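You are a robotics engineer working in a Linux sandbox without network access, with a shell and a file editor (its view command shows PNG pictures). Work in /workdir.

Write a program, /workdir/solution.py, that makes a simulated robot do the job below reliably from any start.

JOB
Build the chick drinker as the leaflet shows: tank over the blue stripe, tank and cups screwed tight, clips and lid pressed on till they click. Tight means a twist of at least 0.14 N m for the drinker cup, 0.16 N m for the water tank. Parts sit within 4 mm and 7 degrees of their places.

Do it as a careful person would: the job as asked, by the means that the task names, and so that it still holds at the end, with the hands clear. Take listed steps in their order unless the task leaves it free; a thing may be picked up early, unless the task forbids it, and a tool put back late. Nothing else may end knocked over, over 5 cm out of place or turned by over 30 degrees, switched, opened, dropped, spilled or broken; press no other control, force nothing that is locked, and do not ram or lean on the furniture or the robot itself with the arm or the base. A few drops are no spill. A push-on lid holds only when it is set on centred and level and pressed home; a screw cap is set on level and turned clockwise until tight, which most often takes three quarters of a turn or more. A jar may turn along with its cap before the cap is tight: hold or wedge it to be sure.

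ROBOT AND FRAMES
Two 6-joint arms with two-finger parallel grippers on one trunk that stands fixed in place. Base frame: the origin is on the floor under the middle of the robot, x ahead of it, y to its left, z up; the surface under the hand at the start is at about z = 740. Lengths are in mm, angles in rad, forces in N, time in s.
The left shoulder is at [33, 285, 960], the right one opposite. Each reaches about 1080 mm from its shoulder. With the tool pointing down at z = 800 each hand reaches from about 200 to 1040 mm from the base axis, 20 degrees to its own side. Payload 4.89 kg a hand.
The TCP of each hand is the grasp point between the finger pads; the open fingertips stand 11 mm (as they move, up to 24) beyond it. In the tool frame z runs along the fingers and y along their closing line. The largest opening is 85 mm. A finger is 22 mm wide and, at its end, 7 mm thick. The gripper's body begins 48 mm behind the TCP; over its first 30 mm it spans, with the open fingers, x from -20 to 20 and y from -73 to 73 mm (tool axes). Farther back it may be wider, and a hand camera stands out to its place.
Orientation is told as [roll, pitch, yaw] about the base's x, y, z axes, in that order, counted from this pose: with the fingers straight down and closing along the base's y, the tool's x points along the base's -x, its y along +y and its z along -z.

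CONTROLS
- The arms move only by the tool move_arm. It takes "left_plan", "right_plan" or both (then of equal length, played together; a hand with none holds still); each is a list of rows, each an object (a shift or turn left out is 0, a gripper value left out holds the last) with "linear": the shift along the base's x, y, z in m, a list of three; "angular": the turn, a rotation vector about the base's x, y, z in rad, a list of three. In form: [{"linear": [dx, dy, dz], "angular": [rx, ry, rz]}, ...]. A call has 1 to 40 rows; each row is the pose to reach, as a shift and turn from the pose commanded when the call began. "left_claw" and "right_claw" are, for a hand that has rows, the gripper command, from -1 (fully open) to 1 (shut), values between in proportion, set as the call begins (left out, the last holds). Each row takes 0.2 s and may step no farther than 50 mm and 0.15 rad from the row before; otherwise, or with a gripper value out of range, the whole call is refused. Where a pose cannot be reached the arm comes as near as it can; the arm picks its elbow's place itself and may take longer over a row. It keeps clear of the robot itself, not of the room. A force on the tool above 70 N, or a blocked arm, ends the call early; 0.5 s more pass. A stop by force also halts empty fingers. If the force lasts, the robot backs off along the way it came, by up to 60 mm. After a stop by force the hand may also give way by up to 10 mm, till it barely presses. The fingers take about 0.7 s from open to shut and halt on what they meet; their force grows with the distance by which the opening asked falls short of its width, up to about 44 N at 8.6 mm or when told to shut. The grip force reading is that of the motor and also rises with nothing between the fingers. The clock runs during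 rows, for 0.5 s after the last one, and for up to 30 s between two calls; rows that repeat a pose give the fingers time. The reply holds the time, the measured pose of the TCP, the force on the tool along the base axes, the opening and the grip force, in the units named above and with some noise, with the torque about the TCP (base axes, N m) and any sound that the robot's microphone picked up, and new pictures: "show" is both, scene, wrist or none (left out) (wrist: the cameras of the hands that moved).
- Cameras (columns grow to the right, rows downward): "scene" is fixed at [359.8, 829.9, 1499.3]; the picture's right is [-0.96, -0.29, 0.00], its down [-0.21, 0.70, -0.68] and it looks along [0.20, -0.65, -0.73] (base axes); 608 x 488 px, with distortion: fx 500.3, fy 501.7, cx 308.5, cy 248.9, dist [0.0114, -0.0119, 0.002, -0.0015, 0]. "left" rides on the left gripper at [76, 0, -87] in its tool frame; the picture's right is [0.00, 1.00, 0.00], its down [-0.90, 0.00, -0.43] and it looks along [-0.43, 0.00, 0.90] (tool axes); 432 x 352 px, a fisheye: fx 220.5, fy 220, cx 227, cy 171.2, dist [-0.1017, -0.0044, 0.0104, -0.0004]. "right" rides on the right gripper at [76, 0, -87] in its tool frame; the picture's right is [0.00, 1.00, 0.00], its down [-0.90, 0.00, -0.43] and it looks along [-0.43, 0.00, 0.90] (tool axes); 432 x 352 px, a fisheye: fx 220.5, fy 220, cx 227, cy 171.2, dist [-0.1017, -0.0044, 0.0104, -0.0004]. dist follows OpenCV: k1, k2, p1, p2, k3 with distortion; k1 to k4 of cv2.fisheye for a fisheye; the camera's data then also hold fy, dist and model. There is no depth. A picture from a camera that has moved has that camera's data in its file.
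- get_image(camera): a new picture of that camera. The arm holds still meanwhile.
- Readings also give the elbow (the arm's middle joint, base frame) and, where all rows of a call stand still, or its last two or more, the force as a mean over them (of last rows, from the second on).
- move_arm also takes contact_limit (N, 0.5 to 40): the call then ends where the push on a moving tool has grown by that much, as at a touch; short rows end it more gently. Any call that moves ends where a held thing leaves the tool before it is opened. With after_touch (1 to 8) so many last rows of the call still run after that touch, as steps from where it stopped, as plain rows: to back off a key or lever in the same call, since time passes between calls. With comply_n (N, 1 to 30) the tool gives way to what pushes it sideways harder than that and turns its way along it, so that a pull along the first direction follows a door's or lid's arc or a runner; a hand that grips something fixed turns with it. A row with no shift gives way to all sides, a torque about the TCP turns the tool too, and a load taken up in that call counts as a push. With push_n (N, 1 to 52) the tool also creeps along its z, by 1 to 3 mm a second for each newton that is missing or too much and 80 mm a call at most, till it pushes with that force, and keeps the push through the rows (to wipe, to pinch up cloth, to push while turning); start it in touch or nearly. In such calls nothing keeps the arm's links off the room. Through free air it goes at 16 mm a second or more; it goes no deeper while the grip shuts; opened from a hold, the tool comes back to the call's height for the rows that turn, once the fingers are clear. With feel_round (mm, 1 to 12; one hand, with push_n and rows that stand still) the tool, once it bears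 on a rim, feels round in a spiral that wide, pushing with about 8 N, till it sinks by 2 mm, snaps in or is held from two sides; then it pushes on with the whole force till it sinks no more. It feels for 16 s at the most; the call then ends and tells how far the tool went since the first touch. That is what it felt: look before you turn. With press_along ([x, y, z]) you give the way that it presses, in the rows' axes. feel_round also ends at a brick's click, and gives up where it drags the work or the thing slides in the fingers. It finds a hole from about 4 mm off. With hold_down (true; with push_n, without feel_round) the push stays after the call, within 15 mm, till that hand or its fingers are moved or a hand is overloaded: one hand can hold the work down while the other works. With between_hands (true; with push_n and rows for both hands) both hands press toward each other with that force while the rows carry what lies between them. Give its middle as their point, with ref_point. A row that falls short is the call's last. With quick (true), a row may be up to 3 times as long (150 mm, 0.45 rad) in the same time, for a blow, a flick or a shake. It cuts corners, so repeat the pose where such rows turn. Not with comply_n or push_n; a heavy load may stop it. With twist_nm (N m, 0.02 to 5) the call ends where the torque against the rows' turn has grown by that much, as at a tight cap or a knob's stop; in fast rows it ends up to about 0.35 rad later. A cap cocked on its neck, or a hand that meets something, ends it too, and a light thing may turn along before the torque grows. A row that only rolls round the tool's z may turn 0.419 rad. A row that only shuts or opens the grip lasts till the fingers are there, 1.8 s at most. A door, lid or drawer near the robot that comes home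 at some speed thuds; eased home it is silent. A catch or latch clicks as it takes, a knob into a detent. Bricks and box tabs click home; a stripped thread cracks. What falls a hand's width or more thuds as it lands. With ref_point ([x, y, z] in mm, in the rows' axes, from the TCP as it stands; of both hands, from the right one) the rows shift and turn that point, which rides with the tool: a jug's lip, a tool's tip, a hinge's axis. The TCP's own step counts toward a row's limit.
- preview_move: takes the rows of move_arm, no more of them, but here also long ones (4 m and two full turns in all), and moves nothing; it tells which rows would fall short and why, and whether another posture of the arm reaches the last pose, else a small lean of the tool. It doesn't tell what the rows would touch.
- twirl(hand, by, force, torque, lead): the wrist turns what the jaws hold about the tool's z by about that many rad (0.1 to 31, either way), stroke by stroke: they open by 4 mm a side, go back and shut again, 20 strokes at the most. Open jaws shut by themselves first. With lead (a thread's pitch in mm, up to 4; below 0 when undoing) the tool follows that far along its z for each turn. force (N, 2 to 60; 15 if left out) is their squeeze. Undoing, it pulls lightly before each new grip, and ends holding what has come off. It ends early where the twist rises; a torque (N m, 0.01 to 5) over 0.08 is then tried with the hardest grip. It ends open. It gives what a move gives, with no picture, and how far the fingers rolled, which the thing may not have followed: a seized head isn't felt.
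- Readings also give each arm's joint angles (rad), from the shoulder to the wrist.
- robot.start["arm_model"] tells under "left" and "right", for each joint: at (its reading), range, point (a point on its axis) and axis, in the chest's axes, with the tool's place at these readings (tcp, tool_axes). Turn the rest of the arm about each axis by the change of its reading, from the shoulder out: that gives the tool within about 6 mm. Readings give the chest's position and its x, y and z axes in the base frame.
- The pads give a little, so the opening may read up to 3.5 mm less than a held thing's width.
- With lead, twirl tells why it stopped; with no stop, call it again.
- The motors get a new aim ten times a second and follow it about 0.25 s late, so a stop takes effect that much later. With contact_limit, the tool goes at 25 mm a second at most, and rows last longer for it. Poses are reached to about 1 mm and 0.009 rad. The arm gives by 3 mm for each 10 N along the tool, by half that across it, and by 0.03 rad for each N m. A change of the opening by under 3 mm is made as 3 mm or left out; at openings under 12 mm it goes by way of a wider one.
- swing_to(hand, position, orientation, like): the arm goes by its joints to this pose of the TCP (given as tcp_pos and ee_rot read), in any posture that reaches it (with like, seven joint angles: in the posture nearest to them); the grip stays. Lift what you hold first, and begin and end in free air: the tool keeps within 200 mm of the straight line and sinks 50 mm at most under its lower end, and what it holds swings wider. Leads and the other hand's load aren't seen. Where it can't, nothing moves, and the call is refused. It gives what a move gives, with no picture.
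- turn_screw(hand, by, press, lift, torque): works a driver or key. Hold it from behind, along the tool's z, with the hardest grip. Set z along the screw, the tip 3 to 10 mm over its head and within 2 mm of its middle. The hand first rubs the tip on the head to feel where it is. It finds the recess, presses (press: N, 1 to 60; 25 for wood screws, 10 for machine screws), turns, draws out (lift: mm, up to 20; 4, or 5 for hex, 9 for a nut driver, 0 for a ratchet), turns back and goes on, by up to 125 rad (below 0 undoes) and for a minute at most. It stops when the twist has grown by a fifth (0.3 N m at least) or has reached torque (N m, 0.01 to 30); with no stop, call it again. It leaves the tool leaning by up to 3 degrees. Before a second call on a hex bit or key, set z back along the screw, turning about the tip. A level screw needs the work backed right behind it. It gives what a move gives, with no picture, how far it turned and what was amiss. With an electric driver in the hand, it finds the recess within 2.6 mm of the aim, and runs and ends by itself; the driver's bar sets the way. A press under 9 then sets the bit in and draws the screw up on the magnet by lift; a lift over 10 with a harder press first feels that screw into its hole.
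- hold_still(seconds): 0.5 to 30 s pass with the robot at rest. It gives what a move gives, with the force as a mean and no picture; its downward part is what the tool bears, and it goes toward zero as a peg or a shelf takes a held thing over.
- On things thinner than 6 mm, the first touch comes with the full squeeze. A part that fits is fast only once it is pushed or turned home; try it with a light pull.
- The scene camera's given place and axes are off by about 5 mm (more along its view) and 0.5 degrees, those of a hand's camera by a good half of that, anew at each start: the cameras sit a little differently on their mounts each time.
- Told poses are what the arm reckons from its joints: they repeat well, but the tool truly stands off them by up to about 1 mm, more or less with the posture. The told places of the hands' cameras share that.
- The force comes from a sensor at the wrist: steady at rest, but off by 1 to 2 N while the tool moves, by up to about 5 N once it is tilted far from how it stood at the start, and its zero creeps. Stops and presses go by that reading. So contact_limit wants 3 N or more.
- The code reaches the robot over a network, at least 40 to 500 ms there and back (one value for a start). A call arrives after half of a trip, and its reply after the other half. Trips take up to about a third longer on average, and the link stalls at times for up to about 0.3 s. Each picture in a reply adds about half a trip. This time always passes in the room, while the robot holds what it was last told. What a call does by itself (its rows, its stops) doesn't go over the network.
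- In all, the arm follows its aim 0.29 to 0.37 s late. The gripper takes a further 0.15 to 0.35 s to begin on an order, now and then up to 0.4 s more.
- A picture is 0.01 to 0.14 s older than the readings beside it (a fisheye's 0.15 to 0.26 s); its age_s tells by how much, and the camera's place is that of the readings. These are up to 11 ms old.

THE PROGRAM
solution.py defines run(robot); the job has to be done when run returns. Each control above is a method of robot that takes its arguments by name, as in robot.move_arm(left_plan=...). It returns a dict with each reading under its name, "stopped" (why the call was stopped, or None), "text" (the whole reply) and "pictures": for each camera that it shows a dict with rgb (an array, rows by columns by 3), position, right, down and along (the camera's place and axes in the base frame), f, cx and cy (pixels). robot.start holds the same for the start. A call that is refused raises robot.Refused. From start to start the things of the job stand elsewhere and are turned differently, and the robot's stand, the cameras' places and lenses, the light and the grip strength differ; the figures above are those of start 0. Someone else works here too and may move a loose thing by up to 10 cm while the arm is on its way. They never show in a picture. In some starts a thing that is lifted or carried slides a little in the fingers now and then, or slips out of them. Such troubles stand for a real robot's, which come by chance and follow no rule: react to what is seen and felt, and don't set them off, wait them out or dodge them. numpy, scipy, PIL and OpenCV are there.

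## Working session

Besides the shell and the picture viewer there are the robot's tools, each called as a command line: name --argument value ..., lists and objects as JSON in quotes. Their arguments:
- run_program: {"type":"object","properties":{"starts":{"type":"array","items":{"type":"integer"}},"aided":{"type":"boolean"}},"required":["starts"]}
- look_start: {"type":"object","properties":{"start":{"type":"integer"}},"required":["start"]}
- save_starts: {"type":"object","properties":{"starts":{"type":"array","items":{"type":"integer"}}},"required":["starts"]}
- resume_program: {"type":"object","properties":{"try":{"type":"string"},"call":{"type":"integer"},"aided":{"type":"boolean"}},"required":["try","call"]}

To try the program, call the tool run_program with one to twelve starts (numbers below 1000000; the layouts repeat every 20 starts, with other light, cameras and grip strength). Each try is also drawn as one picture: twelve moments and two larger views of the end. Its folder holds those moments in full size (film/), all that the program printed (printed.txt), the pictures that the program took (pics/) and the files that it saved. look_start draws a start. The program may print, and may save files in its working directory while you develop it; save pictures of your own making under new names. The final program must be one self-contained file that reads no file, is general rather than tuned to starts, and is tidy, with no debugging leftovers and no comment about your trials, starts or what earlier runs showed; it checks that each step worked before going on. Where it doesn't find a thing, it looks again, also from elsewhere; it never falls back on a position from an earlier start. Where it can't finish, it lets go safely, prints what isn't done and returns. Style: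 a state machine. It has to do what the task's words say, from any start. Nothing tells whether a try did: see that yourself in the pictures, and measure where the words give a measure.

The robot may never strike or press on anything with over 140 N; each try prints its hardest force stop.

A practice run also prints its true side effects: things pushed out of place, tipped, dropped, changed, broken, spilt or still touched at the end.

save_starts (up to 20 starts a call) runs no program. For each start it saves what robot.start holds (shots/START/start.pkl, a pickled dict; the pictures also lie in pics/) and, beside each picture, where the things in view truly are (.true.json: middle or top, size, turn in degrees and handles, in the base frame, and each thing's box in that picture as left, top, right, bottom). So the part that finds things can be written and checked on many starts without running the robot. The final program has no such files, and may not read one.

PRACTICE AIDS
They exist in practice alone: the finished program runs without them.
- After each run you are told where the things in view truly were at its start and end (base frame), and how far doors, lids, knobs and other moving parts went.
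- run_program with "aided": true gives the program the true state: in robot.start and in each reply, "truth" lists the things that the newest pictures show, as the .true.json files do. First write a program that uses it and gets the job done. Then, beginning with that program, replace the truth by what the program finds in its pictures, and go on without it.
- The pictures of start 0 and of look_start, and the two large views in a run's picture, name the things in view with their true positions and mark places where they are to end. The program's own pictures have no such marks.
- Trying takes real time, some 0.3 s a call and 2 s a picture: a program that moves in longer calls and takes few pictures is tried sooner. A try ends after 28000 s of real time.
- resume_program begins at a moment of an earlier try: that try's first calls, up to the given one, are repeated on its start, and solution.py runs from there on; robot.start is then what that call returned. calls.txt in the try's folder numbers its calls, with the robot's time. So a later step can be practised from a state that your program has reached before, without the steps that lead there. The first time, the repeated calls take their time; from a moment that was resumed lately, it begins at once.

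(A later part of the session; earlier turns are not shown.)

```bash
cd /workdir; sed -n 300,600p src/d_job.py
```

```text
                barring.insert(0, part)
                freed = self.choose_pick(self.seat)
        world.things += barring
        return next(filter(None, map(self.relay_later_part, barring)), None) if freed else None

    def early_fetch(self):
        """Before the tank goes on, a pick that brings up a later part which it would bar."""
        if self.seat.part != 'tank':
            return None
        things, pick = self.world.things, None
        for seat in self.seats[self.seats.index(self.seat) + 1:]:
            for part in self.world.loose(seat.part):
                deliveries = self.planner.deliveries(part, seat)
                things.append(Thing(KINDS['tank'], self.seat.pose))
                if not pick and not self.planner.direct(part, deliveries):
                    pick = self.planner.relay(part, deliveries)
                things.pop()
        return pick

    def search(self):
        world = self.world
        leads, world.leads = world.leads, []
        self.searches += 1
        self.lead = np.mean(leads, 0) if leads else self.lead
        if leads and self.calibrated:
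            views = self.look_round(np.array([*self.lead[:2], TABLE]), 290)
            window = window_round(self.lead, 400)
        else:
            views, window = self.overview(self.searches), world.window
        for view in views:
            world.review(view)
        if not self.calibrated:
            world.discover(views)
            return State.PLAN
        self.suspects = [(kind, place) for kind in world.missing() if kind.grips for place in
                         Stray(kind, views, world).places(window, self.lead)[:2 + self.searches]]
        pack(self, views, 'search')  #DBG
        return State.INSPECT

    def inspect(self):
        world = self.world
        self.suspects = [suspect for suspect in self.suspects if suspect[0] in world.missing()]
        if not self.suspects:
            return State.PLAN
        kind, place = self.suspects.pop(0)
        rise = 35 + min(80, norm(kind.bounds.high - kind.middle))
        views = self.look_round(place, max(rise, TABLE + kind.bounds.high[2] + 50 - place[2]))
        pack(self, views, 'inspect', kind, place)  #DBG
        part = world.identify(views, kind, place) if views else None
        for seat in self.seats if part else ():
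            if seat.takes(part):
                part.attach(seat.bearer, seat.pose)
                seat.thing, seat.loose = part, bool(seat.pokes or seat.pitch)
        return State.INSPECT

    def shove(self):
        world, planner = self.world, self.planner
        self.seat.tries += 1
        for part in world.loose(self.seat.part):
            if (push := planner.shove(part)):
                break
        else:
            print(f'shove: found no way to take a {self.seat.part} to its place')
            return State.FINISH
        (arm, start, shift), place = push, part.middle
        log('  shove', arm.side, part, start, shift)  #DBG
        view = self.look_from(arm, start.shifted(UP * Planner.RISE), 0)
        if world.locate([view], part) and norm(part.middle - place) < 6:
            planner.failed.append(start)
            arm.settle(start.shifted(UP * 42))
            if not arm.feel(start.origin - arm.pose.origin, 6, 4):
                arm.feel(shift, 12, 6)
                arm.move(arm.pose.shifted(-5 * shift / norm(shift)))
                part.pose = part.pose.shifted(shift / 2)
        world.forget(part)
        return State.RECOVER

    def approach(self):
        pick = self.pick
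        self.approaches += 1
        if self.approaches % 5 == 0:
            self.seat.tries += 1
        view = self.look_from(pick.arm, pick.lookout, pick.grip.width + Planner.SPREAD)
        if self.world.locate([view], pick.thing):
            self.measured = pick.thing
            self.world.review(view)
        else:
            self.world.forget(pick.thing)
        snapshot(self, view, 'pick', pick.thing)  #DBG
        return State.PLAN

    def grasp(self):
        pick, arm = self.pick, self.arm
        self.approaches = self.insertions = 0
        self.seat.tries += 1
        self.measured = None
        arm.settle(pick.tool * Frame(-UP * 42), pick.grip.width + Planner.SPREAD)
        arm.feel(pick.tool.origin - arm.pose.origin, 8, 5)
        if norm(pick.tool.origin - arm.pose.origin) > 4:
            self.world.forget(pick.thing)
            raise Trouble(f'the fingers met something on the way to the {pick.thing.kind.name}')
        arm.set_jaws(0)
        if not -4 - pick.grip.give < arm.width - pick.grip.width < 4:
            arm.set_jaws(max(arm.width, pick.grip.width) + Planner.SPREAD)
            self.world.forget(pick.thing)
            raise Trouble(f'the jaws did not shut on the {pick.thing.kind.name}')
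        # The jaws centre the part and turn it their way; in the other two directions it stays put.
        miss = pick.tool.inner(arm.pose.origin) * (1, 0, 1)
        self.stood = pick.thing.stands
        pick.thing.attach(arm, arm.pose * pick.hold.shifted(-miss))
        arm.load, arm.load_width, arm.last_held = pick.thing, arm.width, arm.pose.origin
        aside = self.planner.escape(arm)
        if aside.any():
            log('  escape', aside)  #DBG
            arm.move(arm.pose.shifted(aside + 4 * UP), 8)
        arm.move(pick.lookout.shifted(aside), 20)
        return State.SET_DOWN if pick.spot else State.ALIGN

    def set_down(self):
        arm, thing = self.arm, self.arm.load
        planned, self.pick.spot = self.pick.spot, None
        spot = planned or self.planner.spot(arm, thing, thing.offset, arm.width, [])
        if not spot:
            return State.FINISH
        view = self.look_from(arm, (spot * thing.offset.inverse()).shifted(UP * 60))
        self.measure_load(view)
        self.world.review(view)
        snapshot(self, view, 'down', thing)  #DBG
        for above, limit, step in ((10, 6, 5), (-6, 4, 2)):
            if arm.feel(spot.origin + UP * above - thing.pose.origin, limit, step):
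                break
        if thing.pose.origin[2] > spot.origin[2] + 7:
            self.planner.blocked.append(spot)
            raise Trouble(f'the {thing.kind.name} did not come to rest on the table')
        self.let_go(arm, None)
        thing.straighten()
        if not (planned and self.stood and thing.stands):
            self.world.forget(thing)
        return State.PLAN

    def align(self):
        arm, thing = self.arm, self.arm.load
        self.landing = self.planner.landing(arm, thing, thing.offset, arm.width, self.seat)
        if not self.landing or self.insertions >= 4:
            return State.SET_DOWN
        self.insertions += 1
        view = self.look_from(arm, self.landing.lookout)
        if self.measure_load(view) and arm.grip_depth < 6:
            return State.SET_DOWN
        return State.INSERT if self.measure_seat(view, self.seat) else State.ALIGN

    def insert(self):
        arm, seat, thing = self.arm, self.seat, self.arm.load
        home, entry, way = self.aim(thing.offset)

        def short():
            return (home.origin - arm.pose.origin) @ way - seat.proud

        self.heard('snap', 'click')
        found = False
        if self.line_up(entry):
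            if not arm.feel(way * (short() + 1.5), 4, 2):
                arm.feel(way * 8, 3.5, 1)
            log('  short %.1f' % short(), 'aside', home.inner(arm.pose.origin))  #DBG
            found = short() < (6 if seat.pitch else 3.5)
            if not (found or seat.pitch or self.measure_load(arm.look())) and arm.feel_round(way):
                found = short() < 3 + seat.depth / 5
                log('  short %.1f' % short(), 'aside', home.inner(arm.pose.origin))  #DBG
                straight = Frame(thing.pose.origin, (home * thing.offset).axes)
                arm.move(straight * thing.offset.inverse())
        # A thread or a catch may have taken all the same, which a light pull shows.
        if found or (seat.pitch or seat.snap) and arm.feel(-way * 6, 4, 0.5):
            return State.PRESS if seat.snap else State.SCREW if seat.pitch else State.RELEASE
        self.back_out(entry)
        return State.ALIGN

    def press(self):
        if self.snap_in():
            return State.RELEASE
        self.arm.move(self.arm.pose.shifted(UP * 60), 10)
        return State.ALIGN

    def screw(self):
        arm, seat = self.arm, self.seat
        needed, rolled = FULL * seat.proud / seat.pitch, 0.0
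        self.doubt('plug')
        for _ in range(3):
            angle, tight = arm.twirl(max(needed + 4 - rolled, 8), self.TIGHT, seat.pitch)
            rolled += angle
            if tight:
                break
        log('  rolled', rolled, tight)  #DBG
        seat.loose = not (tight and rolled > needed - 5)
        for _ in range(3 * seat.loose):
            arm.twirl(-needed - 4, 2 * self.TIGHT, seat.pitch)
            if arm.width < arm.load_width + 3:
                if arm.feel(UP * 12, 4, 0.5):
                    break
                seat.thing, seat.loose = None, False
                return State.ALIGN
        return State.RELEASE

    def release(self):
        arm, seat, thing = self.arm, self.seat, self.arm.load
        seat.thing = thing
        self.let_go(arm, seat.bearer)
        thing.pose = seat.pose * self.landing.turn
        if seat.loose or not (seat.snap or seat.pitch):
            self.check_seat(seat)
            seat.loose &= bool(seat.pokes or seat.pitch)
        if seat is self.seats[-1]:
            self.doubt('plug')
        return State.PLAN

    def tend(self):
        seat, thing = self.seat, self.seat.thing
        seat.tendings += 1
        deliveries = self.planner.deliveries(thing, seat, seat.pokes)
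        if not deliveries:
            return State.PLAN
        arm, hold, self.landing = max(deliveries, key=lambda delivery: (
            delivery[2].score - 30 * delivery[1].lean + 10 * (delivery[0] is self.arm)))
        width = thing.kind.grips[0].width
        opening, beyond = (0, 9) if seat.pokes else (width + Planner.SPREAD, 0)
        view = self.look_from(arm, self.landing.lookout, opening)
        if not self.measure_seat(view, seat):
            raise Trouble('the stand has moved')
        home, entry, way = self.aim(hold)
        touched = not self.line_up(entry) or arm.feel(way * (seat.depth + beyond), 3.5, 1)
        if seat.pitch and not touched:
            arm.load, arm.load_width, self.insertions = thing, width, 0
            thing.attach(arm, arm.pose * hold)
            return State.SCREW
        if touched and seat.snap and norm(home.origin - arm.pose.origin) < 5:
            self.snap_in()
        seat.loose = not (touched and seat.pokes and norm(home.origin - arm.pose.origin) < 3.5)
        log('  tend', arm.side, 'lean %.2f' % hold.lean, 'short %.1f' % ((home.origin - arm.pose.origin) @ way), home.inner(arm.pose.origin), touched)  #DBG
        self.back_out(entry)
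        if seat.loose:
            arm.move(self.landing.lookout, width=50)
            self.check_seat(seat)
        else:
            seat.tendings = 0
        return State.PLAN

    def recover(self):
        arm, self.measured = self.arm, None
        if arm.dropped:
            log('  dropped', arm.load, 'last held', arm.last_held)  #DBG
            self.world.forget(arm.load)
            self.world.leads.append(arm.last_held)
            arm.load = None
        height = min(arm.pose.origin[2] + Planner.RISE, TABLE + 400)
        arm.move(self.planner.raised(arm, arm.pose, height), 20)
        return State.SET_DOWN if arm.load else State.PLAN

    def finish(self):
        with contextlib.suppress(Trouble):
            arm = self.arm
            if arm.load:
                arm.feel(UP * (TABLE - 10 - arm.load.pose.origin[2]), 4)
                self.let_go(arm, None)
        for arm in sorted(self.arms, key=lambda arm: arm is not self.arm):
            with contextlib.suppress(Trouble):
                self.follow_route(arm, self.resting(arm), Arm.OPEN)
        undone = [seat.part for seat in self.seats if not seat.thing or seat.loose]
        if undone or not self.seats:
            print(f'Not done: {", ".join(undone) or "everything"}.')
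        else:
            print('The drinker is built.')
        return State.DONE


def run(robot):
    Job(robot).run()


def snapshot(job, view, tag, thing):  #DBG
    things = [(t.kind.name, t.pose.origin, t.pose.axes, job.world.things.index(t.host) if t.host in job.world.things else -1 - isinstance(t.host, Arm)) for t in job.world.things]  #DBG
    pickle.dump(dict(pic=view.lens, tool=(view.tool.origin, view.tool.axes), width=view.width, error=(view.camera.error.origin, view.camera.error.axes), tints=view.camera.tints, things=things, truth=Arm.truth, index=job.world.things.index(thing) if thing in job.world.things else None), open('s%03d_%s_%s.pkl' % (Arm.calls, tag, (job.arm.load.kind.name if job.arm.load else thing.kind.name)), 'wb'))  #DBG
    for t in {thing, job.arm.load or thing}:  #DBG
        g = [g for g in Arm.truth if g['name'].split()[-1] == t.kind.name]  #DBG
        if g:  #DBG
            g = min(g, key=lambda g: norm(t.middle - g['centre']))  #DBG
            log('  truth', t, 'off', t.pose.outer((t.kind.bounds.low + t.kind.bounds.high) / 2) - g['centre'], 'yaw', g['yaw'], 'tilt', g['tilt'])  #DBG


def pack(job, views, tag, kind=None, place=None):  #DBG
    names = [kind.name] if kind else [k.name for k in job.world.missing()]  #DBG
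    truth = [g for g in Arm.truth if g['name'].split()[-1] in names and all(norm(t.middle - g['centre']) > 8 for t in job.world.things)]  #DBG
    log('  truths', [(g['name'].split()[-1], g['centre'], g['yaw'], g['tilt']) for g in truth], 'suspects', [(k.name, p) for k, p in job.suspects] if not kind else place)  #DBG
    pickle.dump(dict(views=[dict(pic=v.lens, tool=(v.tool.origin, v.tool.axes), width=v.width, error=(v.camera.error.origin, v.camera.error.axes), tints=v.camera.tints) for v in views], names=names, truth=truth, place=place, lead=job.lead, table=job.world.window, things=[(t.kind.name, t.pose.origin, t.pose.axes) for t in job.world.things]), open('%s%03d.pkl' % (tag, Arm.calls), 'wb'))  #DBG
```

```bash
cd /workdir; sed -n 330,660p src/b_vision.py
```

```text
    """Fits the movers' poses, and the cameras' errors, to the edges in the views."""
    unknowns = [*movers, *cameras]
    spread = np.concatenate([freedom] * len(movers) + [MOUNTED_CAMERA] * len(cameras))
    spread[5:6 * len(movers):6] *= [bool(thing.kind.period) for thing in movers]
    moved = np.zeros(len(spread))
    for reach in reaches:
        rows, misses = [np.zeros((0, len(spread)))], [np.zeros(0)]
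        for view in views:
            for index, thing in enumerate(movers):
                outline = Outline(view, thing, things)
                if len(outline) >= 12:
                    row = np.zeros((len(outline), len(unknowns), 6))
                    row[:, index] = outline.lever(thing.pose)
                    if cameras:
                        row[:, unknowns.index(view.camera)] = -outline.lever(view.pose)
                    rows.append(row.reshape(len(outline), -1) * spread)
                    misses.append(outline.misses(reach))
        rows, misses = np.vstack(rows), np.concatenate(misses)
        rows, misses = rows[np.isfinite(misses)], misses[np.isfinite(misses)]
        step = np.zeros(len(spread))
        for _ in range(5):
            weights = 1 / (1 + ((misses - rows @ step) / (reach / 3)) ** 2)
            step = np.linalg.solve(rows.T * weights @ rows + np.eye(len(step)),
                                   rows.T @ (weights * misses) - moved)
        moved += step
        for unknown, twist in zip(unknowns, (step * spread).reshape(-1, 6)):
            if unknown in cameras:
                unknown.error = unknown.error.nudged(twist)
            else:
                unknown.pose = unknown.pose.nudged(twist)


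def agreement(views, thing, things):
    """The share of the thing's edges that the views show in their places."""
    hits = np.concatenate([Outline(view, thing, things).hits() for view in views])
    return hits.mean() if len(hits) >= 12 else 0.0


def measure(views, thing, things, freedom):
    """Fits one thing to the views and tells how well its edges then agree with them."""
    freedom = freedom * (1, 1, 1, 1, 1, bool(thing.kind.period))
    scan(views, thing, things, freedom)
    adjust(views, [thing], things, freedom)
    return agreement(views, thing, things)


def presence(views, thing, things):
    """How clearly the thing's colour fills its silhouette and no more: at best 1."""
    scores, weights = [], []
    for view in views:
        inside, rim, share = view.silhouette(thing, things)
        if share > 0.3 and rim.any():
            colour = view.colour(thing.kind.colour)
            scores.append(colour[inside].mean() - colour[rim].mean())
            weights.append(share / norm(thing.middle - view.pose.origin) ** 4)
    return np.average(scores, weights=weights) if scores else 0.0


def filling(view, thing, things, colour):
    """The share of the thing's visible silhouette that has this colour."""
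    inside = view.silhouette(thing, things)[0]
    return view.colour(colour)[inside].mean() if inside.sum() > 20 else 0.0


def badges_match(views, thing, things, hidden=1.0):
    """Whether a badge of the thing has its colour in some view; hidden if none should show."""
    seen = []
    for colour, point in thing.kind.badges:
        point = thing.pose.outer(np.array([point], float))
        seen += [view.sample(view.colour(colour), view.project(point)[0][None]).item()
                 for view in views if view.shows(point, things).all()]
    return max(seen) > 0.3 if seen else hidden


def window_round(place, size):
    return place[0] - size, place[0] + size, place[1] - size, place[1] + size


class Stray:
    """A part that may lie anywhere and any way up, sought where its colour shows unexplained."""
    TOPPLES = [(0, tilt, 0) for tilt in range(0, 181, 30)]  # in degrees; all that round parts need
    ROLLS = [(0, -90, 0), (90, 0, 0), (-90, 0, 0)]

    def __init__(self, kind, views, world):
        self.kind, self.views, self.world = kind, views, world
        self.images = self.evidence(TABLE)
        self.random = np.random.default_rng(0)
        self.aloft = False  # whether it may lie on something other than the table

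    def evidence(self, level):
        return [view.evidence(self.kind.shaded, self.world, level) for view in self.views]

    def over_stand(self, points):
        stand = self.world.stand
        return stand.kind.bounds.flat_distance(stand.pose.inner(points)) < 30

    def places(self, window, lead):
        """The places where its middle may be, the likeliest and nearest to the lead first."""
        top, levels = TopView(self.views, window), np.arange(8, 260, 10)
        scores = np.array([cv2.GaussianBlur(top.blend(self.images, z, -1), (0, 0), 1.6)
                           for z in levels])
        cells = np.array([top.cells(z) for z in levels])
        scores *= (levels < self.kind.bounds.high[2])[:, None, None] | self.over_stand(cells[0])
        for thing in self.world.things:
            if scores.max() > 0:
                scores[scores > 0] *= thing.distance(cells[scores > 0]) > 0
        blobs, found = ndimage.label(scores > 0.2)[0], []
        for label, box in enumerate(ndimage.find_objects(blobs), 1):
            blob = scores[box] * (blobs[box] == label)
            core = cells[box][blob > 0.8 * blob.max()]
            bulk = min(1, np.count_nonzero(blob) / 40)
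            found.append((bulk * blob.max() - norm(core.mean(0) - lead) / 900, core.mean(0)))
        log('      places', ' '.join('%.2f %s' % (v, p.round()) for v, p in sorted(found, key=first, reverse=True)[:4]))  #DBG
        return [place for _, place in sorted(found, key=first, reverse=True)]

    def overlaps(self, poses):
        """For each pose, the evidence within the part's silhouettes and their area."""
        points = np.array([pose.outer(self.kind.hull) for pose in poses])
        ends = np.cumsum([len(solid.hull) for solid in self.kind.solids])[:-1]
        results = np.zeros((len(poses), 2))
        for view, image in zip(self.views, self.images):
            pixels = view.project(points)[0]
            corner = np.clip(pixels.min((0, 1)), 0, np.subtract(image.shape[::-1], 2)).astype(int)
            right, bottom = np.maximum(pixels.max((0, 1)).astype(int), corner) + 2
            crop = image[corner[1]:bottom, corner[0]:right]
            for result, hull in zip(results, pixels - corner):
                mask = np.zeros(crop.shape, np.uint8)
                for solid in np.split(hull, ends):
                    paint(mask, solid, 1)
                covered = crop[mask > 0]
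                result += covered.sum(), np.count_nonzero(covered)
        return results

    def posed(self, middle, axes):
        """The pose with this middle and these axes, resting on the table unless it is aloft."""
        pose = Frame(middle, axes) * Frame(-self.kind.middle)
        lift = TABLE - pose.outer(self.kind.hull)[:, 2].min()
        return pose if self.aloft and lift < 0 else pose.shifted(UP * lift)

    def climb(self, pose):
        """The best pose nearby, by random steps that get shorter."""
        reach = self.kind.bounds.high - self.kind.middle
        levers = norm(reach * (1 - np.eye(3)), axis=1)
        sizes = np.array([3 + reach / 6, np.minimum(0.3, 12 / levers)])
        for scale in np.geomspace(1, 0.1, 18):
            steps = self.random.normal(0, scale * sizes, (24, 2, 3))
            steps *= self.random.random(steps.shape) < 0.5
            poses = [self.posed(pose.outer(self.kind.middle + shift), pose.axes @ turned(turn))
                     for shift, turn in (0 * sizes, *steps)]
            overlap, pose = self.best(poses)
        return overlap, pose

    def best(self, poses):
        return max(zip(self.overlaps(poses)[:, 0], poses), key=first)

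    def fit(self, place):
        """A score as that of World.rate, and the part as it lies near this place."""
        found, self.images, self.aloft = [], self.evidence(place[2] - 8), self.over_stand(place)
        postures = turned(np.radians(self.TOPPLES + self.ROLLS * bool(self.kind.period)))
        for _ in range(3):
            starts = [self.best([self.posed(place, turned(UP * yaw) @ posture) for yaw in yaws])
                      for posture in postures
                      for yaws in np.arange(0, FULL, FULL / 48).reshape(4, -1)]
            found += [self.climb(pose) for _, pose in sorted(starts, key=first)[-20:]]
            place = max(found, key=first)[1].outer(self.kind.middle)
        parts = [Thing(self.kind, pose) for _, pose in sorted(found, key=first)[-30:]]
        for part in parts:
            things = [part, *self.world.things]
            adjust(self.views, [part], things, TUMBLED, reaches=(4, 3, 2, 1.5, 1.5))
        for yaws in np.arange(0, FULL, FULL / 96).reshape(2, -1):
            _, standing = self.best([Frame.upright(*place[:2], TABLE, yaw) for yaw in yaws])
            parts.append(Thing(self.kind, standing))
            measure(self.views, parts[-1], [parts[-1], *self.world.things], SLIDING)
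        merits = np.array([self.merit(part) for part in parts])
        evidence, area = self.overlaps([part.pose for part in parts]).T
        best = np.argmax(merits + 1.5 * evidence / area.mean().clip(1))
        return merits[best] + evidence[best] / max(area[best], 300), parts[best]

    def merit(self, part):
        """How well the part's edges agree; less if it hovers or is sunk, more if it is upright."""
        things, points = [part, *self.world.things], part.pose.outer(self.kind.hull)
        height = points[:, 2].min() - TABLE
        gap = min([height] + [thing.distance(points).min() for thing in self.world.things])
        badges = badges_match(self.views, part, things, 0.75)
        return (agreement(self.views, part, things) * (badges if self.kind.badges else 1)
                - max(0, -height - 2.5, gap - 6) / 20 + 0.1 * (part.pose.tilt < 0.1))


class World:
    """The things as far as they are known."""
    AREA = (180, 1320, -640, 940)  # where the table may be
    CONVINCING = 1.05  # the least sum of agreeing edges and colour, each a share up to 1

    def __init__(self):
        self.things = []
        self.table = None  # its top, without a narrow border
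        self.bare = None  # the places of a grid over it, and whether they showed bare table
        self.leads = []  # places near which a missing thing may be

    def all(self, name):
        return [thing for thing in self.things if thing.kind.name == name]

    def loose(self, name=None):
        """The parts that still stand on the table."""
        return [thing for thing in self.things
                if thing.kind.grips and not thing.host and name in (None, thing.kind.name)]

    def missing(self):
        return [kind for kind in KINDS.values() if len(self.all(kind.name)) < kind.count]

    @property
    def stand(self):
        return self.all('stand')[0]

    @property
    def window(self):
        return tuple(np.c_[self.table.low, self.table.high][:2].flat)

    def find_table(self, views):
        top = TopView(views, self.AREA)
        bare = ndimage.binary_opening(top.layer('table', 0) > 0.6, np.ones((15, 15)))
        if not bare.any():
            raise Trouble('the table was not seen')
        patches = ndimage.label(bare)[0]
        table = patches == np.bincount(patches[bare]).argmax()
        x, y = (np.percentile(grid[table], (1.5, 98.5)) for grid in (top.x, top.y))
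        self.table, self.bare = Box(x, y, (TABLE - 1, TABLE)), (top.x, top.y, top.layer('table', 0))

    def is_bare(self, place, radius):
        """Whether bare table was seen in a circle, well away from its edge."""
        x, y, bare = self.bare
        return (self.table.flat_distance(place) < -80
                and bare[np.hypot(x - place[0], y - place[1]) < radius].mean() > 0.85)

    def is_vacant(self, place, but=None):
        others = [thing for thing in self.things if not thing.rests_on(but)]
        return all(thing.distance(place[None] + 12 * UP)[0] > 6 for thing in others)

    def rate(self, views, thing, pose):
        """Fits the thing to the views from about this pose; gives a score and the fitted pose."""
        views = sorted(views, key=lambda view: norm(view.pose.origin - pose.origin))
        views = [view for view in views if view.project(pose.origin)[1]][:4]
        things = [thing, *(other for other in self.things if other is not thing)]
        before, results = thing.pose, [(0.0, pose)]
        for turn in (0, HALF) if thing.kind.period == FULL else (0,):
            thing.pose = pose * Frame.upright(0, 0, 0, turn)
            if views:
                score = measure(views, thing, things, SLIDING) + presence(views, thing, things)
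                results.append((score * badges_match(views, thing, things), thing.pose))
                log('      rate', thing, '%.2f %.2f' % (score, results[-1][0]))  #DBG
        thing.pose = before
        return max(results, key=first)

    def discover(self, views):
        """Adds those of the missing things that the views show standing on the table."""
        top = TopView(views, self.window)
        for kind in self.missing():
            wanted = kind.count - len(self.all(kind.name))
            poses = (pose for pose in top.find(kind) if self.is_vacant(pose.origin))
            if kind.name == 'leaflet':
                self.things += [Thing(kind, pose) for pose in itertools.islice(poses, 1)]
                continue
            rated = [self.rate(views, Thing(kind, pose), pose)
                     for pose in itertools.islice(poses, wanted + 3)]
            for score, pose in sorted(rated, key=first, reverse=True)[:wanted]:
                if score > self.CONVINCING and self.is_vacant(pose.origin):
                    self.things.append(Thing(kind, pose))

    def identify(self, views, kind, lead):
        """Adds and gives a missing part that the views show near the lead, however it lies."""
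        stray = Stray(kind, views, self)
        for place in stray.places(window_round(lead, 45 + kind.radius), lead)[:2]:
            score, part = stray.fit(place)
            part.straighten()
            log('  identified %.2f' % score, part, part.middle)  #DBG
            if score > 0.65 * self.CONVINCING:
                self.things.append(part)
                return part
        return None

    def locate(self, views, thing):
        """Measures a loose thing anew, also if it was moved; tells whether it was seen."""
        if not thing.stands:
            return any(filling(view, thing, self.things, thing.kind.shaded) > 0.3 for view in views)
        rated = [self.rate(views, thing, thing.pose)]
        if rated[0][0] < self.CONVINCING + 0.3:
            top = TopView(views, window_round(thing.pose.origin, 150 + thing.kind.radius))
            poses = (pose for pose in top.find(thing.kind) if self.is_vacant(pose.origin, thing))
            rated += [self.rate(views, thing, pose) for pose in itertools.islice(poses, 3)]
        score, pose = max(rated, key=first)
        if score > self.CONVINCING:
            thing.pose = pose
        return score > self.CONVINCING

    def review(self, view):
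        """Follows or forgets the loose parts in whose place the view shows bare table."""
        for thing in self.loose():
            if norm(thing.middle - view.pose.origin) < 450:
                inside, _, share = view.silhouette(thing, self.things)
                if share > 0.7 and view.colour('table')[inside].mean() > 0.65:
                    log('   gone', thing)  #DBG
                    if not self.locate([view], thing):
                        self.forget(thing)

    def follow_slide(self, view, thing, most):
        """Lowers a held thing to where the view shows it; tells whether it has slid at all."""
        start, found = thing.pose, []
        for slide in np.arange(0, max(most, 1), 2):
            thing.pose = start.shifted(-UP * slide)
            adjust([view], [thing], self.things, HELD, reaches=(2, 1.5))
            score = (agreement([view], thing, self.things) + 0.07 * (slide == 0)
                     + 0.3 * presence([view], thing, self.things))
            found.append((score, start.origin[2] - thing.pose.origin[2]))
        slide = max(found)[1]
        log('  held %.2f slide %.1f (%.2f)' % (*max(found), found[0][0]))  #DBG
        thing.pose = start.shifted(-UP * slide * (slide > 2))
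        return slide > 2

    def confirm(self, view, thing):
        """Whether the view shows a built-in part in its place."""
        place = thing.pose
        score = measure([view], thing, self.things, SEATED)
        score += filling(view, thing, self.things, thing.kind.colour)
        log('  confirm %.2f' % score, 'colour %.2f' % filling(view, thing, self.things, thing.kind.colour), place.inner(thing.pose.origin))  #DBG
        thing.pose = place
        return score > self.CONVINCING

    def forget(self, thing):
        self.things.remove(thing)
        self.leads.append(thing.middle)
```

```bash
cd /workdir; cat tmp/t88.py; echo ------; cat tmp/exp_inject3.py; echo -----; cat tmp/t_flush.py; echo ----; cat tmp/log.sh
```

```text
from t_plan import *
d=pickle.load(open('/workdir/runs/035_start88/s488_seat_stand.pkl','rb'))
j=job(8); W=j.world; W.things=[Thing(KINDS[n],Frame(o,a)) for n,o,a,h in d['things']]
for t in W.things: print(t)
j.seats=leaflet_steps(W.stand)
for seat in j.seats[:-2]:
    th=min(W.all(seat.part),key=lambda t:norm(t.pose.origin-seat.pose.origin)); th.attach(seat.bearer); seat.thing=th
seat=j.seats[1]; th=seat.thing; P=j.planner
print(seat.pose, th)
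for lean in (*P.LEANS,1.0,1.2):
  for grip in seat.pokes:
    for arm in j.arms:
      for hold in P.holds(th.kind,grip,lean):
        for ang in th.kind.turns:
            tool=seat.pose*Frame.upright(0,0,0,ang)*hold.inverse(); entry=tool.shifted(UP*20)
            g=P.clearance(arm,[tool,entry],0,[th,seat.bearer])
            if g>-1: print(lean,grip.along,arm.side,tool,'%.1f'%g, P.landing(arm,th,hold,0,seat) is not None)
print()
arm=j.arms[1]
for lean in (1.0,1.1,1.2,1.3,1.4):
  for along in (3,5,7):
    for hold in P.holds(th.kind,Grip(0,19,along,HALF/2),lean):
        for ang in th.kind.turns:
            tool=seat.pose*Frame.upright(0,0,0,ang)*hold.inverse(); entry=tool.shifted(UP*20)
            g=P.gaps(arm,[tool,entry],0,[th,seat.bearer])
            if g.min()>-1:
                o=[]
                for rise, ahead in itertools.product((62, 42), (40, 20, 0)):
                    above = entry.shifted(UP * (tool.origin[2] + rise - entry.origin[2]))
                    lookout = above.shifted(-ahead * tool.axes[:, 0] * (1, 1, 0))
                    o.append(P.gaps(arm,[above,lookout],0,[th]).round(1))
                print(lean,along,tool,g,*o)
------


class Inject(Job):
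    MOST_TROUBLES = 60

    def align(self):
        arm, seat, world = self.arm, self.seat, self.world
        self.done = getattr(self, 'done', [])
        if self.done.count(seat.part) < (2 if seat.part in ('pipe', 'tank') else 1):
            self.done.append(seat.part)
            rnd = np.random.default_rng(int(abs(arm.pose.origin[0] * 10)))
            th, st = arm.load, world.stand
            others = [t for t in world.things if t is not th]
            for _ in range(1500):
                long = seat.part in ('pipe', 'tank')
                n = np.array([(-1, 0, 0), (-1, 0, 0), (-1, 0, 0), (1, 0, 0), (0, 1, 0), (0, -1, 0)][rnd.integers(4 if long else 6)], float)
                t = np.cross(UP, n)
                tilt = 0 if seat.part == 'pipe' else 1.15 if long else rnd.choice([0, 0.8, 1.1])
                yaw = rnd.choice([-1, 1]) * HALF / 2 if seat.part == 'pipe' else rnd.integers(4) * HALF / 2
                axes = turned(n * tilt * rnd.choice([-1, 1])) @ turned(UP * (yaw + rnd.normal(0, 0.01)))
                pose = Frame(st.pose.origin + t * rnd.uniform(-1, 1) * (70 if long else 120 if n[0] else 35), axes) * Frame(-th.kind.middle)
                pts = pose.outer(th.kind.hull)
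                pose = pose.shifted(UP * (TABLE - pts[:, 2].min()) + n * ((50 if n[0] else 150) + rnd.uniform(2, 5) - ((pts - st.pose.origin) @ n).min()))
                pts = pose.outer(th.kind.hull)
                if min(o.distance(pts).min() for o in others) < 1: continue
                for rise in (8, 25, 42, 55):
                    goal = pose.shifted(UP * rise) * th.offset.inverse()
                    if self.planner.clearance(arm, [goal, goal.shifted(UP * 60)], arm.width + 16) > 5 and self.planner.clearance(arm, [goal.shifted(UP * 60)], arm.width + 16, load=(th.kind, th.offset)) > 5:
                        log('INJECT', seat.part, n, goal)
                        self.travel(arm, goal.shifted(UP * 60))
                        arm.look()
                        arm.settle(goal.shifted(UP * 60))
                        arm.feel(goal.origin - arm.pose.origin, 8, 5)
                        arm.set_jaws(arm.width + 14)
                        arm.play(arm.pose, [arm.pose] * 3)
                        arm.move(arm.pose * Frame(-UP * 50))
                        arm.set_jaws(0)
                        arm.check_load()
                        break
        return super().align()


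def run(robot):
    Inject(robot).run()
-----
# planner with parts flush against the stand
from t_tight import *
NAMES=['pipe','clip','plug','cup','float','tank','strainer','lid']
def fcase(seed,names=NAMES):
    rnd=np.random.default_rng(seed); s=rnd.integers(20); j=job(s); W=j.world; name=names[seed%len(names)]
    k=[x.part for x in j.seats].index(name)
    for seat in j.seats[:k]:
        th=W.loose(seat.part)[0]; th.attach(seat.bearer,seat.pose); seat.thing=th
    seat=j.seat=j.seats[k]; parts=W.loose(seat.part); th=parts[0]
    for o in parts[1:]: W.things.remove(o)
    st=W.stand; others=[t for t in W.things if t is not th]
    for _ in range(300):
        post=POST[name][rnd.integers(len(POST[name]))]
        side=rnd.choice(['front','front','front','back','left','right']) if name!='pipe' else rnd.choice(['front','front','front','back'])
        n=dict(front=(-1,0,0),back=(1,0,0),left=(0,1,0),right=(0,-1,0))[side]; n=np.array(n,float); t=np.cross(UP,n)
        yaw=rnd.integers(4)*HALF/2 if name!='pipe' else rnd.choice([-1,1])*HALF/2
        ax=turned(UP*(yaw+rnd.normal(0,.05 if name!='pipe' else .02)))@turned(np.radians(post))
        pose=Frame(st.pose.origin,ax)*Frame(-th.kind.middle); pose=pose.shifted(t*rnd.uniform(-1,1)*((140 if name!='pipe' else 90) if n[0] else 40)); pts=pose.outer(th.kind.hull)
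        pose=pose.shifted(UP*(TABLE-pts[:,2].min())+n*((50 if n[0] else 150)+rnd.uniform(.3,7)-((pts-st.pose.origin)@n).min())); pts=pose.outer(th.kind.hull)
        th.pose=pose
        if min(o.distance(pts).min() for o in others)>0.2 and min(th.distance(o.pose.outer(o.kind.hull)).min() for o in others)>0.2:
            th.straighten(); return j,th,post,side
if __name__=='__main__':
    n=ok=0
    for seed in (range(int(sys.argv[1]),int(sys.argv[2])) if len(sys.argv)==3 else map(int,sys.argv[1].split(','))):
        c=fcase(seed)
        if not c: continue
        j,th,post,side=c; t0=time.time(); rel=(th.middle-j.world.stand.pose.origin).round(); pos=th.middle.round()
        good,o=play(j,th); n+=1; ok+=good
        print('ok  ' if good else 'FAIL',seed,th.kind.name,post,side,'rel',rel,'x',pos[0],'%.0fs'%(time.time()-t0),*o,flush=True)
    print(ok,'of',n)
----
#!/bin/bash
# log.sh RUN_GLOB [all]
f=$(ls -d /workdir/runs/$1 | tail -1)/log.txt
sed -E 's/stopped in row ([0-9]+) \((left|right) hand\): /r\1 /; s/the force on the tool changed by as much as was asked/TOUCH/; s/; the commanded pose.*(heard|$)/ \1/; s/np.float64//g' $f | grep -v "^      rate" | if [ "$2" = all ]; then cat; else grep -v -E "^    #[0-9]+ (picture|[0-9]+s)" ; fi
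```

```bash
cd /workdir; cat tmp/t_tight.py; echo -----; cat tmp/t_plan.py; echo ----; tmp/log.sh '036_start103*' all | grep -n -i "other arm" | head -5;  tmp/log.sh '036_start106*' all | grep -n -i "other arm" | head -5
```

```text
# planner with parts dropped in tight places
from t_plan import *
import dev; dev.log=lambda *a:0
POST=dict(clip=[(0,0,0),(180,0,0),(0,90,0),(90,0,0)],plug=[(0,0,0),(0,90,0),(0,-90,0)],cup=[(0,0,0),(0,180,0),(0,54,0),(0,90,0)],float=[(0,0,0),(0,103,0)],
  strainer=[(0,0,0),(0,180,0),(0,79,0)],lid=[(0,0,0),(0,135,0),(0,180,0)],tank=[(0,0,0),(0,90,0),(0,180,0)],pipe=[(0,0,0),(90,0,0),(-90,0,0)])
def case(seed, where):
    rnd=np.random.default_rng(seed); s=seed%20; j=job(s); W=j.world; k=rnd.integers(len(j.seats))
    for seat in j.seats[:k]:
        th=W.loose(seat.part)[0]; th.attach(seat.bearer,seat.pose); seat.thing=th
    seat=j.seat=j.seats[k]; parts=W.loose(seat.part); th=parts[rnd.integers(len(parts))]
    for o in parts:
        if o is not th: W.things.remove(o)
    p0=th.pose.origin; st=W.stand
    post=POST[seat.part][rnd.integers(len(POST[seat.part]))]
    others=[t for t in W.things if t is not th]
    for _ in range(20000):
        ax=turned(UP*rnd.uniform(0,FULL))@turned(np.radians(post))
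        if where=='open': p=p0+np.r_[rnd.normal(0,50,2),0]
        elif where=='part': 
            lo=[t for t in W.loose() if t is not th] or [st]
            p=lo[rnd.integers(len(lo))].pose.origin+np.r_[rnd.normal(0,60,2),0]
        else: p=st.pose.origin+np.r_[rnd.uniform(-1,1,2)*(200,330),0]
        pose=Frame(p,ax); pts=pose.outer(th.kind.hull); pose=pose.shifted(UP*(TABLE+40.3*(where=='ledge')-pts[:,2].min())); pts=pose.outer(th.kind.hull)
        if where=='ledge':
            if st.kind.bounds.flat_distance(st.pose.inner(pose.outer(th.kind.middle)))>-3: continue
            pts=pts[pts[:,2]>TABLE+43]
        gap=min(t.distance(pts).min() for t in others)
        th.pose=pose
        if gap>0.5 and min(th.distance(t.pose.outer(t.kind.hull)).min() for t in others)>0.2 and (where in('open','ledge') or (st.distance(pts).min() if where=='wall' else gap)<15): break
    else: return None
    if post==(0,0,0) and where!='ledge': th.straighten()
    return j,th,post
def play(j,th):
    P=j.planner; o=[]; seat=j.seat
    def go(arm,goal,w):
        for b in j.arms:
            if b is not arm: b.pose=j.parking(b)
        P.route(arm,goal,w); arm.pose=goal
    try:
        for k in range(7):
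            pk=j.early_fetch() or j.choose_pick(seat) or j.clear_way()
            if not pk:
                t1=time.time(); sh=P.shove(th)
                if not sh: raise Trouble('no pick')
                arm,start,shift=sh; go(arm,start.shifted(UP*68),0); w=shift/norm(shift); off=(start.outer(UP*23.6)-th.middle)@np.cross(UP,w)
                o.append('%sSHOVE(%s off %.0f z %.0f lean %.1f %.0fs)'%(arm.side[0].upper(),shift[:2].round(),off,start.outer(UP*23.6)[2]-TABLE,start.lean,time.time()-t1))
                half=abs((th.pose.outer(th.kind.hull)-th.middle)@np.cross(UP,w)).max()
                th.pose=th.pose.shifted((shift-6*w)/(1+abs(off)/half)); th.pose=th.pose.shifted(UP*(TABLE-th.lowest)); continue
            arm,t=pk.arm,pk.thing; go(arm,pk.lookout,pk.grip.width+14); hold=pk.hold; t.host,t.offset,arm.load=arm,hold,t
            o.append(arm.side[0].upper()+(t.kind.name[:3] if t is not th else '')+('P' if pk.grip.give else '~' if pk.spot else '')+'%.1f'%pk.tool.lean)
            if not pk.spot: return True,o
            go(arm,(pk.spot*hold.inverse()).shifted(UP*60),pk.grip.width); t.host=None; t.offset=pk.spot; arm.load=None
            if pk.spot.tilt<(0.7 if t.kind.name=="pipe" else min(0.5,13/t.kind.bounds.high[2]))+.01: t.pose=Frame.upright(*t.middle[:2],TABLE,t.pose.yaw)
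            else: t.pose=t.pose.shifted(UP*(TABLE-t.lowest))
            t.straighten()
        raise Trouble('loop')
    except Trouble as e: return False,o+[str(e)]
if __name__=='__main__':
    where=sys.argv[1]; n=ok=0
    for seed in (range(int(sys.argv[2]),int(sys.argv[3])) if len(sys.argv)==4 else map(int,sys.argv[2].split(','))):
        c=case(seed,where)
        if not c: continue
        j,th,post=c; t0=time.time(); rel=(th.middle-j.world.stand.pose.origin).round(); pos=th.middle.round()
        good,o=play(j,th); n+=1; ok+=good
        print('ok  ' if good else 'FAIL',where,seed,th.kind.name,post,'rel',rel,'x',pos[0],'%.0fs'%(time.time()-t0),*o,flush=True)
    print(where,ok,'of',n)
-----
# planner on the 20 true layouts, no robot
import sys,os,time,pickle; os.chdir('/workdir'); sys.path.insert(0,'tmp'); from lay import L; os.chdir('tmp')
from dev import *
import dev; dev.log=lambda *a:0
class Rob:
    start=pickle.load(open('/workdir/shots/0/start.pkl','rb'))
class Top:
    def is_bare(s,x,y,r): return x-r>s.x0
def job(s):
    j=Job(Rob); W=j.world
    for t in L[s]:
        n=t['name'].split()[-1]
        if n in KINDS and n!='leaflet': W.things.append(Thing(KINDS[n],Frame.upright(*t['centre'][:2],740,np.radians(t['yaw']))))
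    st=W.all('stand')[0].pose.origin; W.is_bare=lambda p,r: p[0]-r>st[0]-400
    LF={2:(988,16,-93),4:(1136,95,-91),7:(1114,32,-88),12:(1127,94,-91),15:(1071,-66,-83),18:(1132,160,-94),8:(1005,-70,-90),11:(993,201,-90)}
    x,y,a=LF.get(s,(st[0]+310,st[1]-60,-90)); W.things.append(Thing(KINDS['leaflet'],Frame.upright(x,y,740,np.radians(a+90))*Frame((-96.5,0,0))))
    j.seats=leaflet_steps(W.all('stand')[0])
    for a in j.arms: a.pose=j.parking(a)
    return j
if __name__=='__main__':
  for s in map(int,sys.argv[1:]) if len(sys.argv)>1 else range(20):
    j=job(s); P=j.planner; o=[]; t0=time.time(); zmax=0
    def go(arm,goal,w):
        global zmax
        for b in j.arms:
            if b is not arm: P.route(b,j.parking(b),60); b.pose=j.parking(b)
        r=P.route(arm,goal,w); arm.pose=goal
    try:
      for seat in j.seats:
        j.seat=seat
        for k in range(6):
            pk=j.early_fetch() or j.choose_pick(seat) or j.clear_way()
            if not pk: raise Trouble('no pick '+seat.part)
            arm,th=pk.arm,pk.thing; hold=pk.hold; go(arm,pk.lookout,pk.grip.width+14); th.host,th.offset,arm.load=arm,pk.hold,th
            gap=P.clearance(arm,[pk.tool],pk.grip.width+14)
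            o.append(arm.side[0].upper()+th.kind.name[:3]+('~' if pk.spot else '')+(f'{np.degrees(pk.tool.lean):.0f}' if pk.tool.lean>.01 else '')+(f'[{gap:.0f}]' if gap<12 else ''))
            if pk.spot:
                go(arm,(pk.spot*hold.inverse()).shifted(UP*60),pk.grip.width); th.host=None; th.offset=pk.spot; arm.load=None; continue
            l=P.landing(arm,th,hold,pk.grip.width,seat); go(arm,l.lookout,pk.grip.width)
            arm.load=None; th.attach(seat.bearer,seat.pose*l.turn); seat.thing=th; arm.pose=(th.pose*hold.inverse()).shifted(UP*68); break
        else: raise Trouble('loop')
    except Trouble as e: o.append('TROUBLE '+str(e))
    print(s,f'{time.time()-t0:.0f}s',*o,flush=True)
----
1676:    #1045 2684s r <300.6 71.5 1059.1 y2.453 t-0.625> w67.7 F [1.9 0.4 0.1] T [-0.01  0.21 -0.09]   right hand out of reach, approached as far as the arm can: row 7 (row 7: the arm would meet the other arm; short by 16.0 mm and 0.052 rad)
1679:    #1046 2685s r <300.6 71.3 1059.2 y2.453 t-0.623> w67.7 F [1.4 0.4 0. ] T [-0.03  0.16 -0.08]   right hand out of reach, approached as far as the arm can: row 1 (row 1: the arm would meet the other arm; short by 17.0 mm and 0.0 rad)
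1682:    #1047 2686s r <300.6 71.3 1059.2 y2.453 t-0.623> w67.7 F [1.6 0.3 0.1] T [-0.01  0.18 -0.09]   right hand out of reach, approached as far as the arm can: row 1 (row 1: the arm would meet the other arm; short by 17.0 mm and 0.0 rad)
1685:    #1048 2688s r <300.6 71.3 1059.2 y2.453 t-0.623> w67.7 F [1.4 0.4 0.2] T [-0.01  0.17 -0.08]   right hand out of reach, approached as far as the arm can: row 1 (row 1: the arm would meet the other arm; short by 17.0 mm and 0.0 rad)
1688:    #1049 2688s r <300.6 71.3 1059.2 y2.453 t-0.623> w67.7 F [1.4 0.4 0.1] T [-0.02  0.16 -0.08]   right hand out of reach, approached as far as the arm can: row 1 (row 1: the arm would meet the other arm; short by 17.0 mm and 0.0 rad)
446:    #292 721s r <440.0 333.8 844.5 y2.631 t-0.658> w59.3 F [ 0.6  0.5 -0.5] T [-0.04  0.04 -0.04]   right hand out of reach, approached as far as the arm can: row 6 (row 6: the arm would meet the other arm; short by 24.0 mm and 0.0 rad)
```

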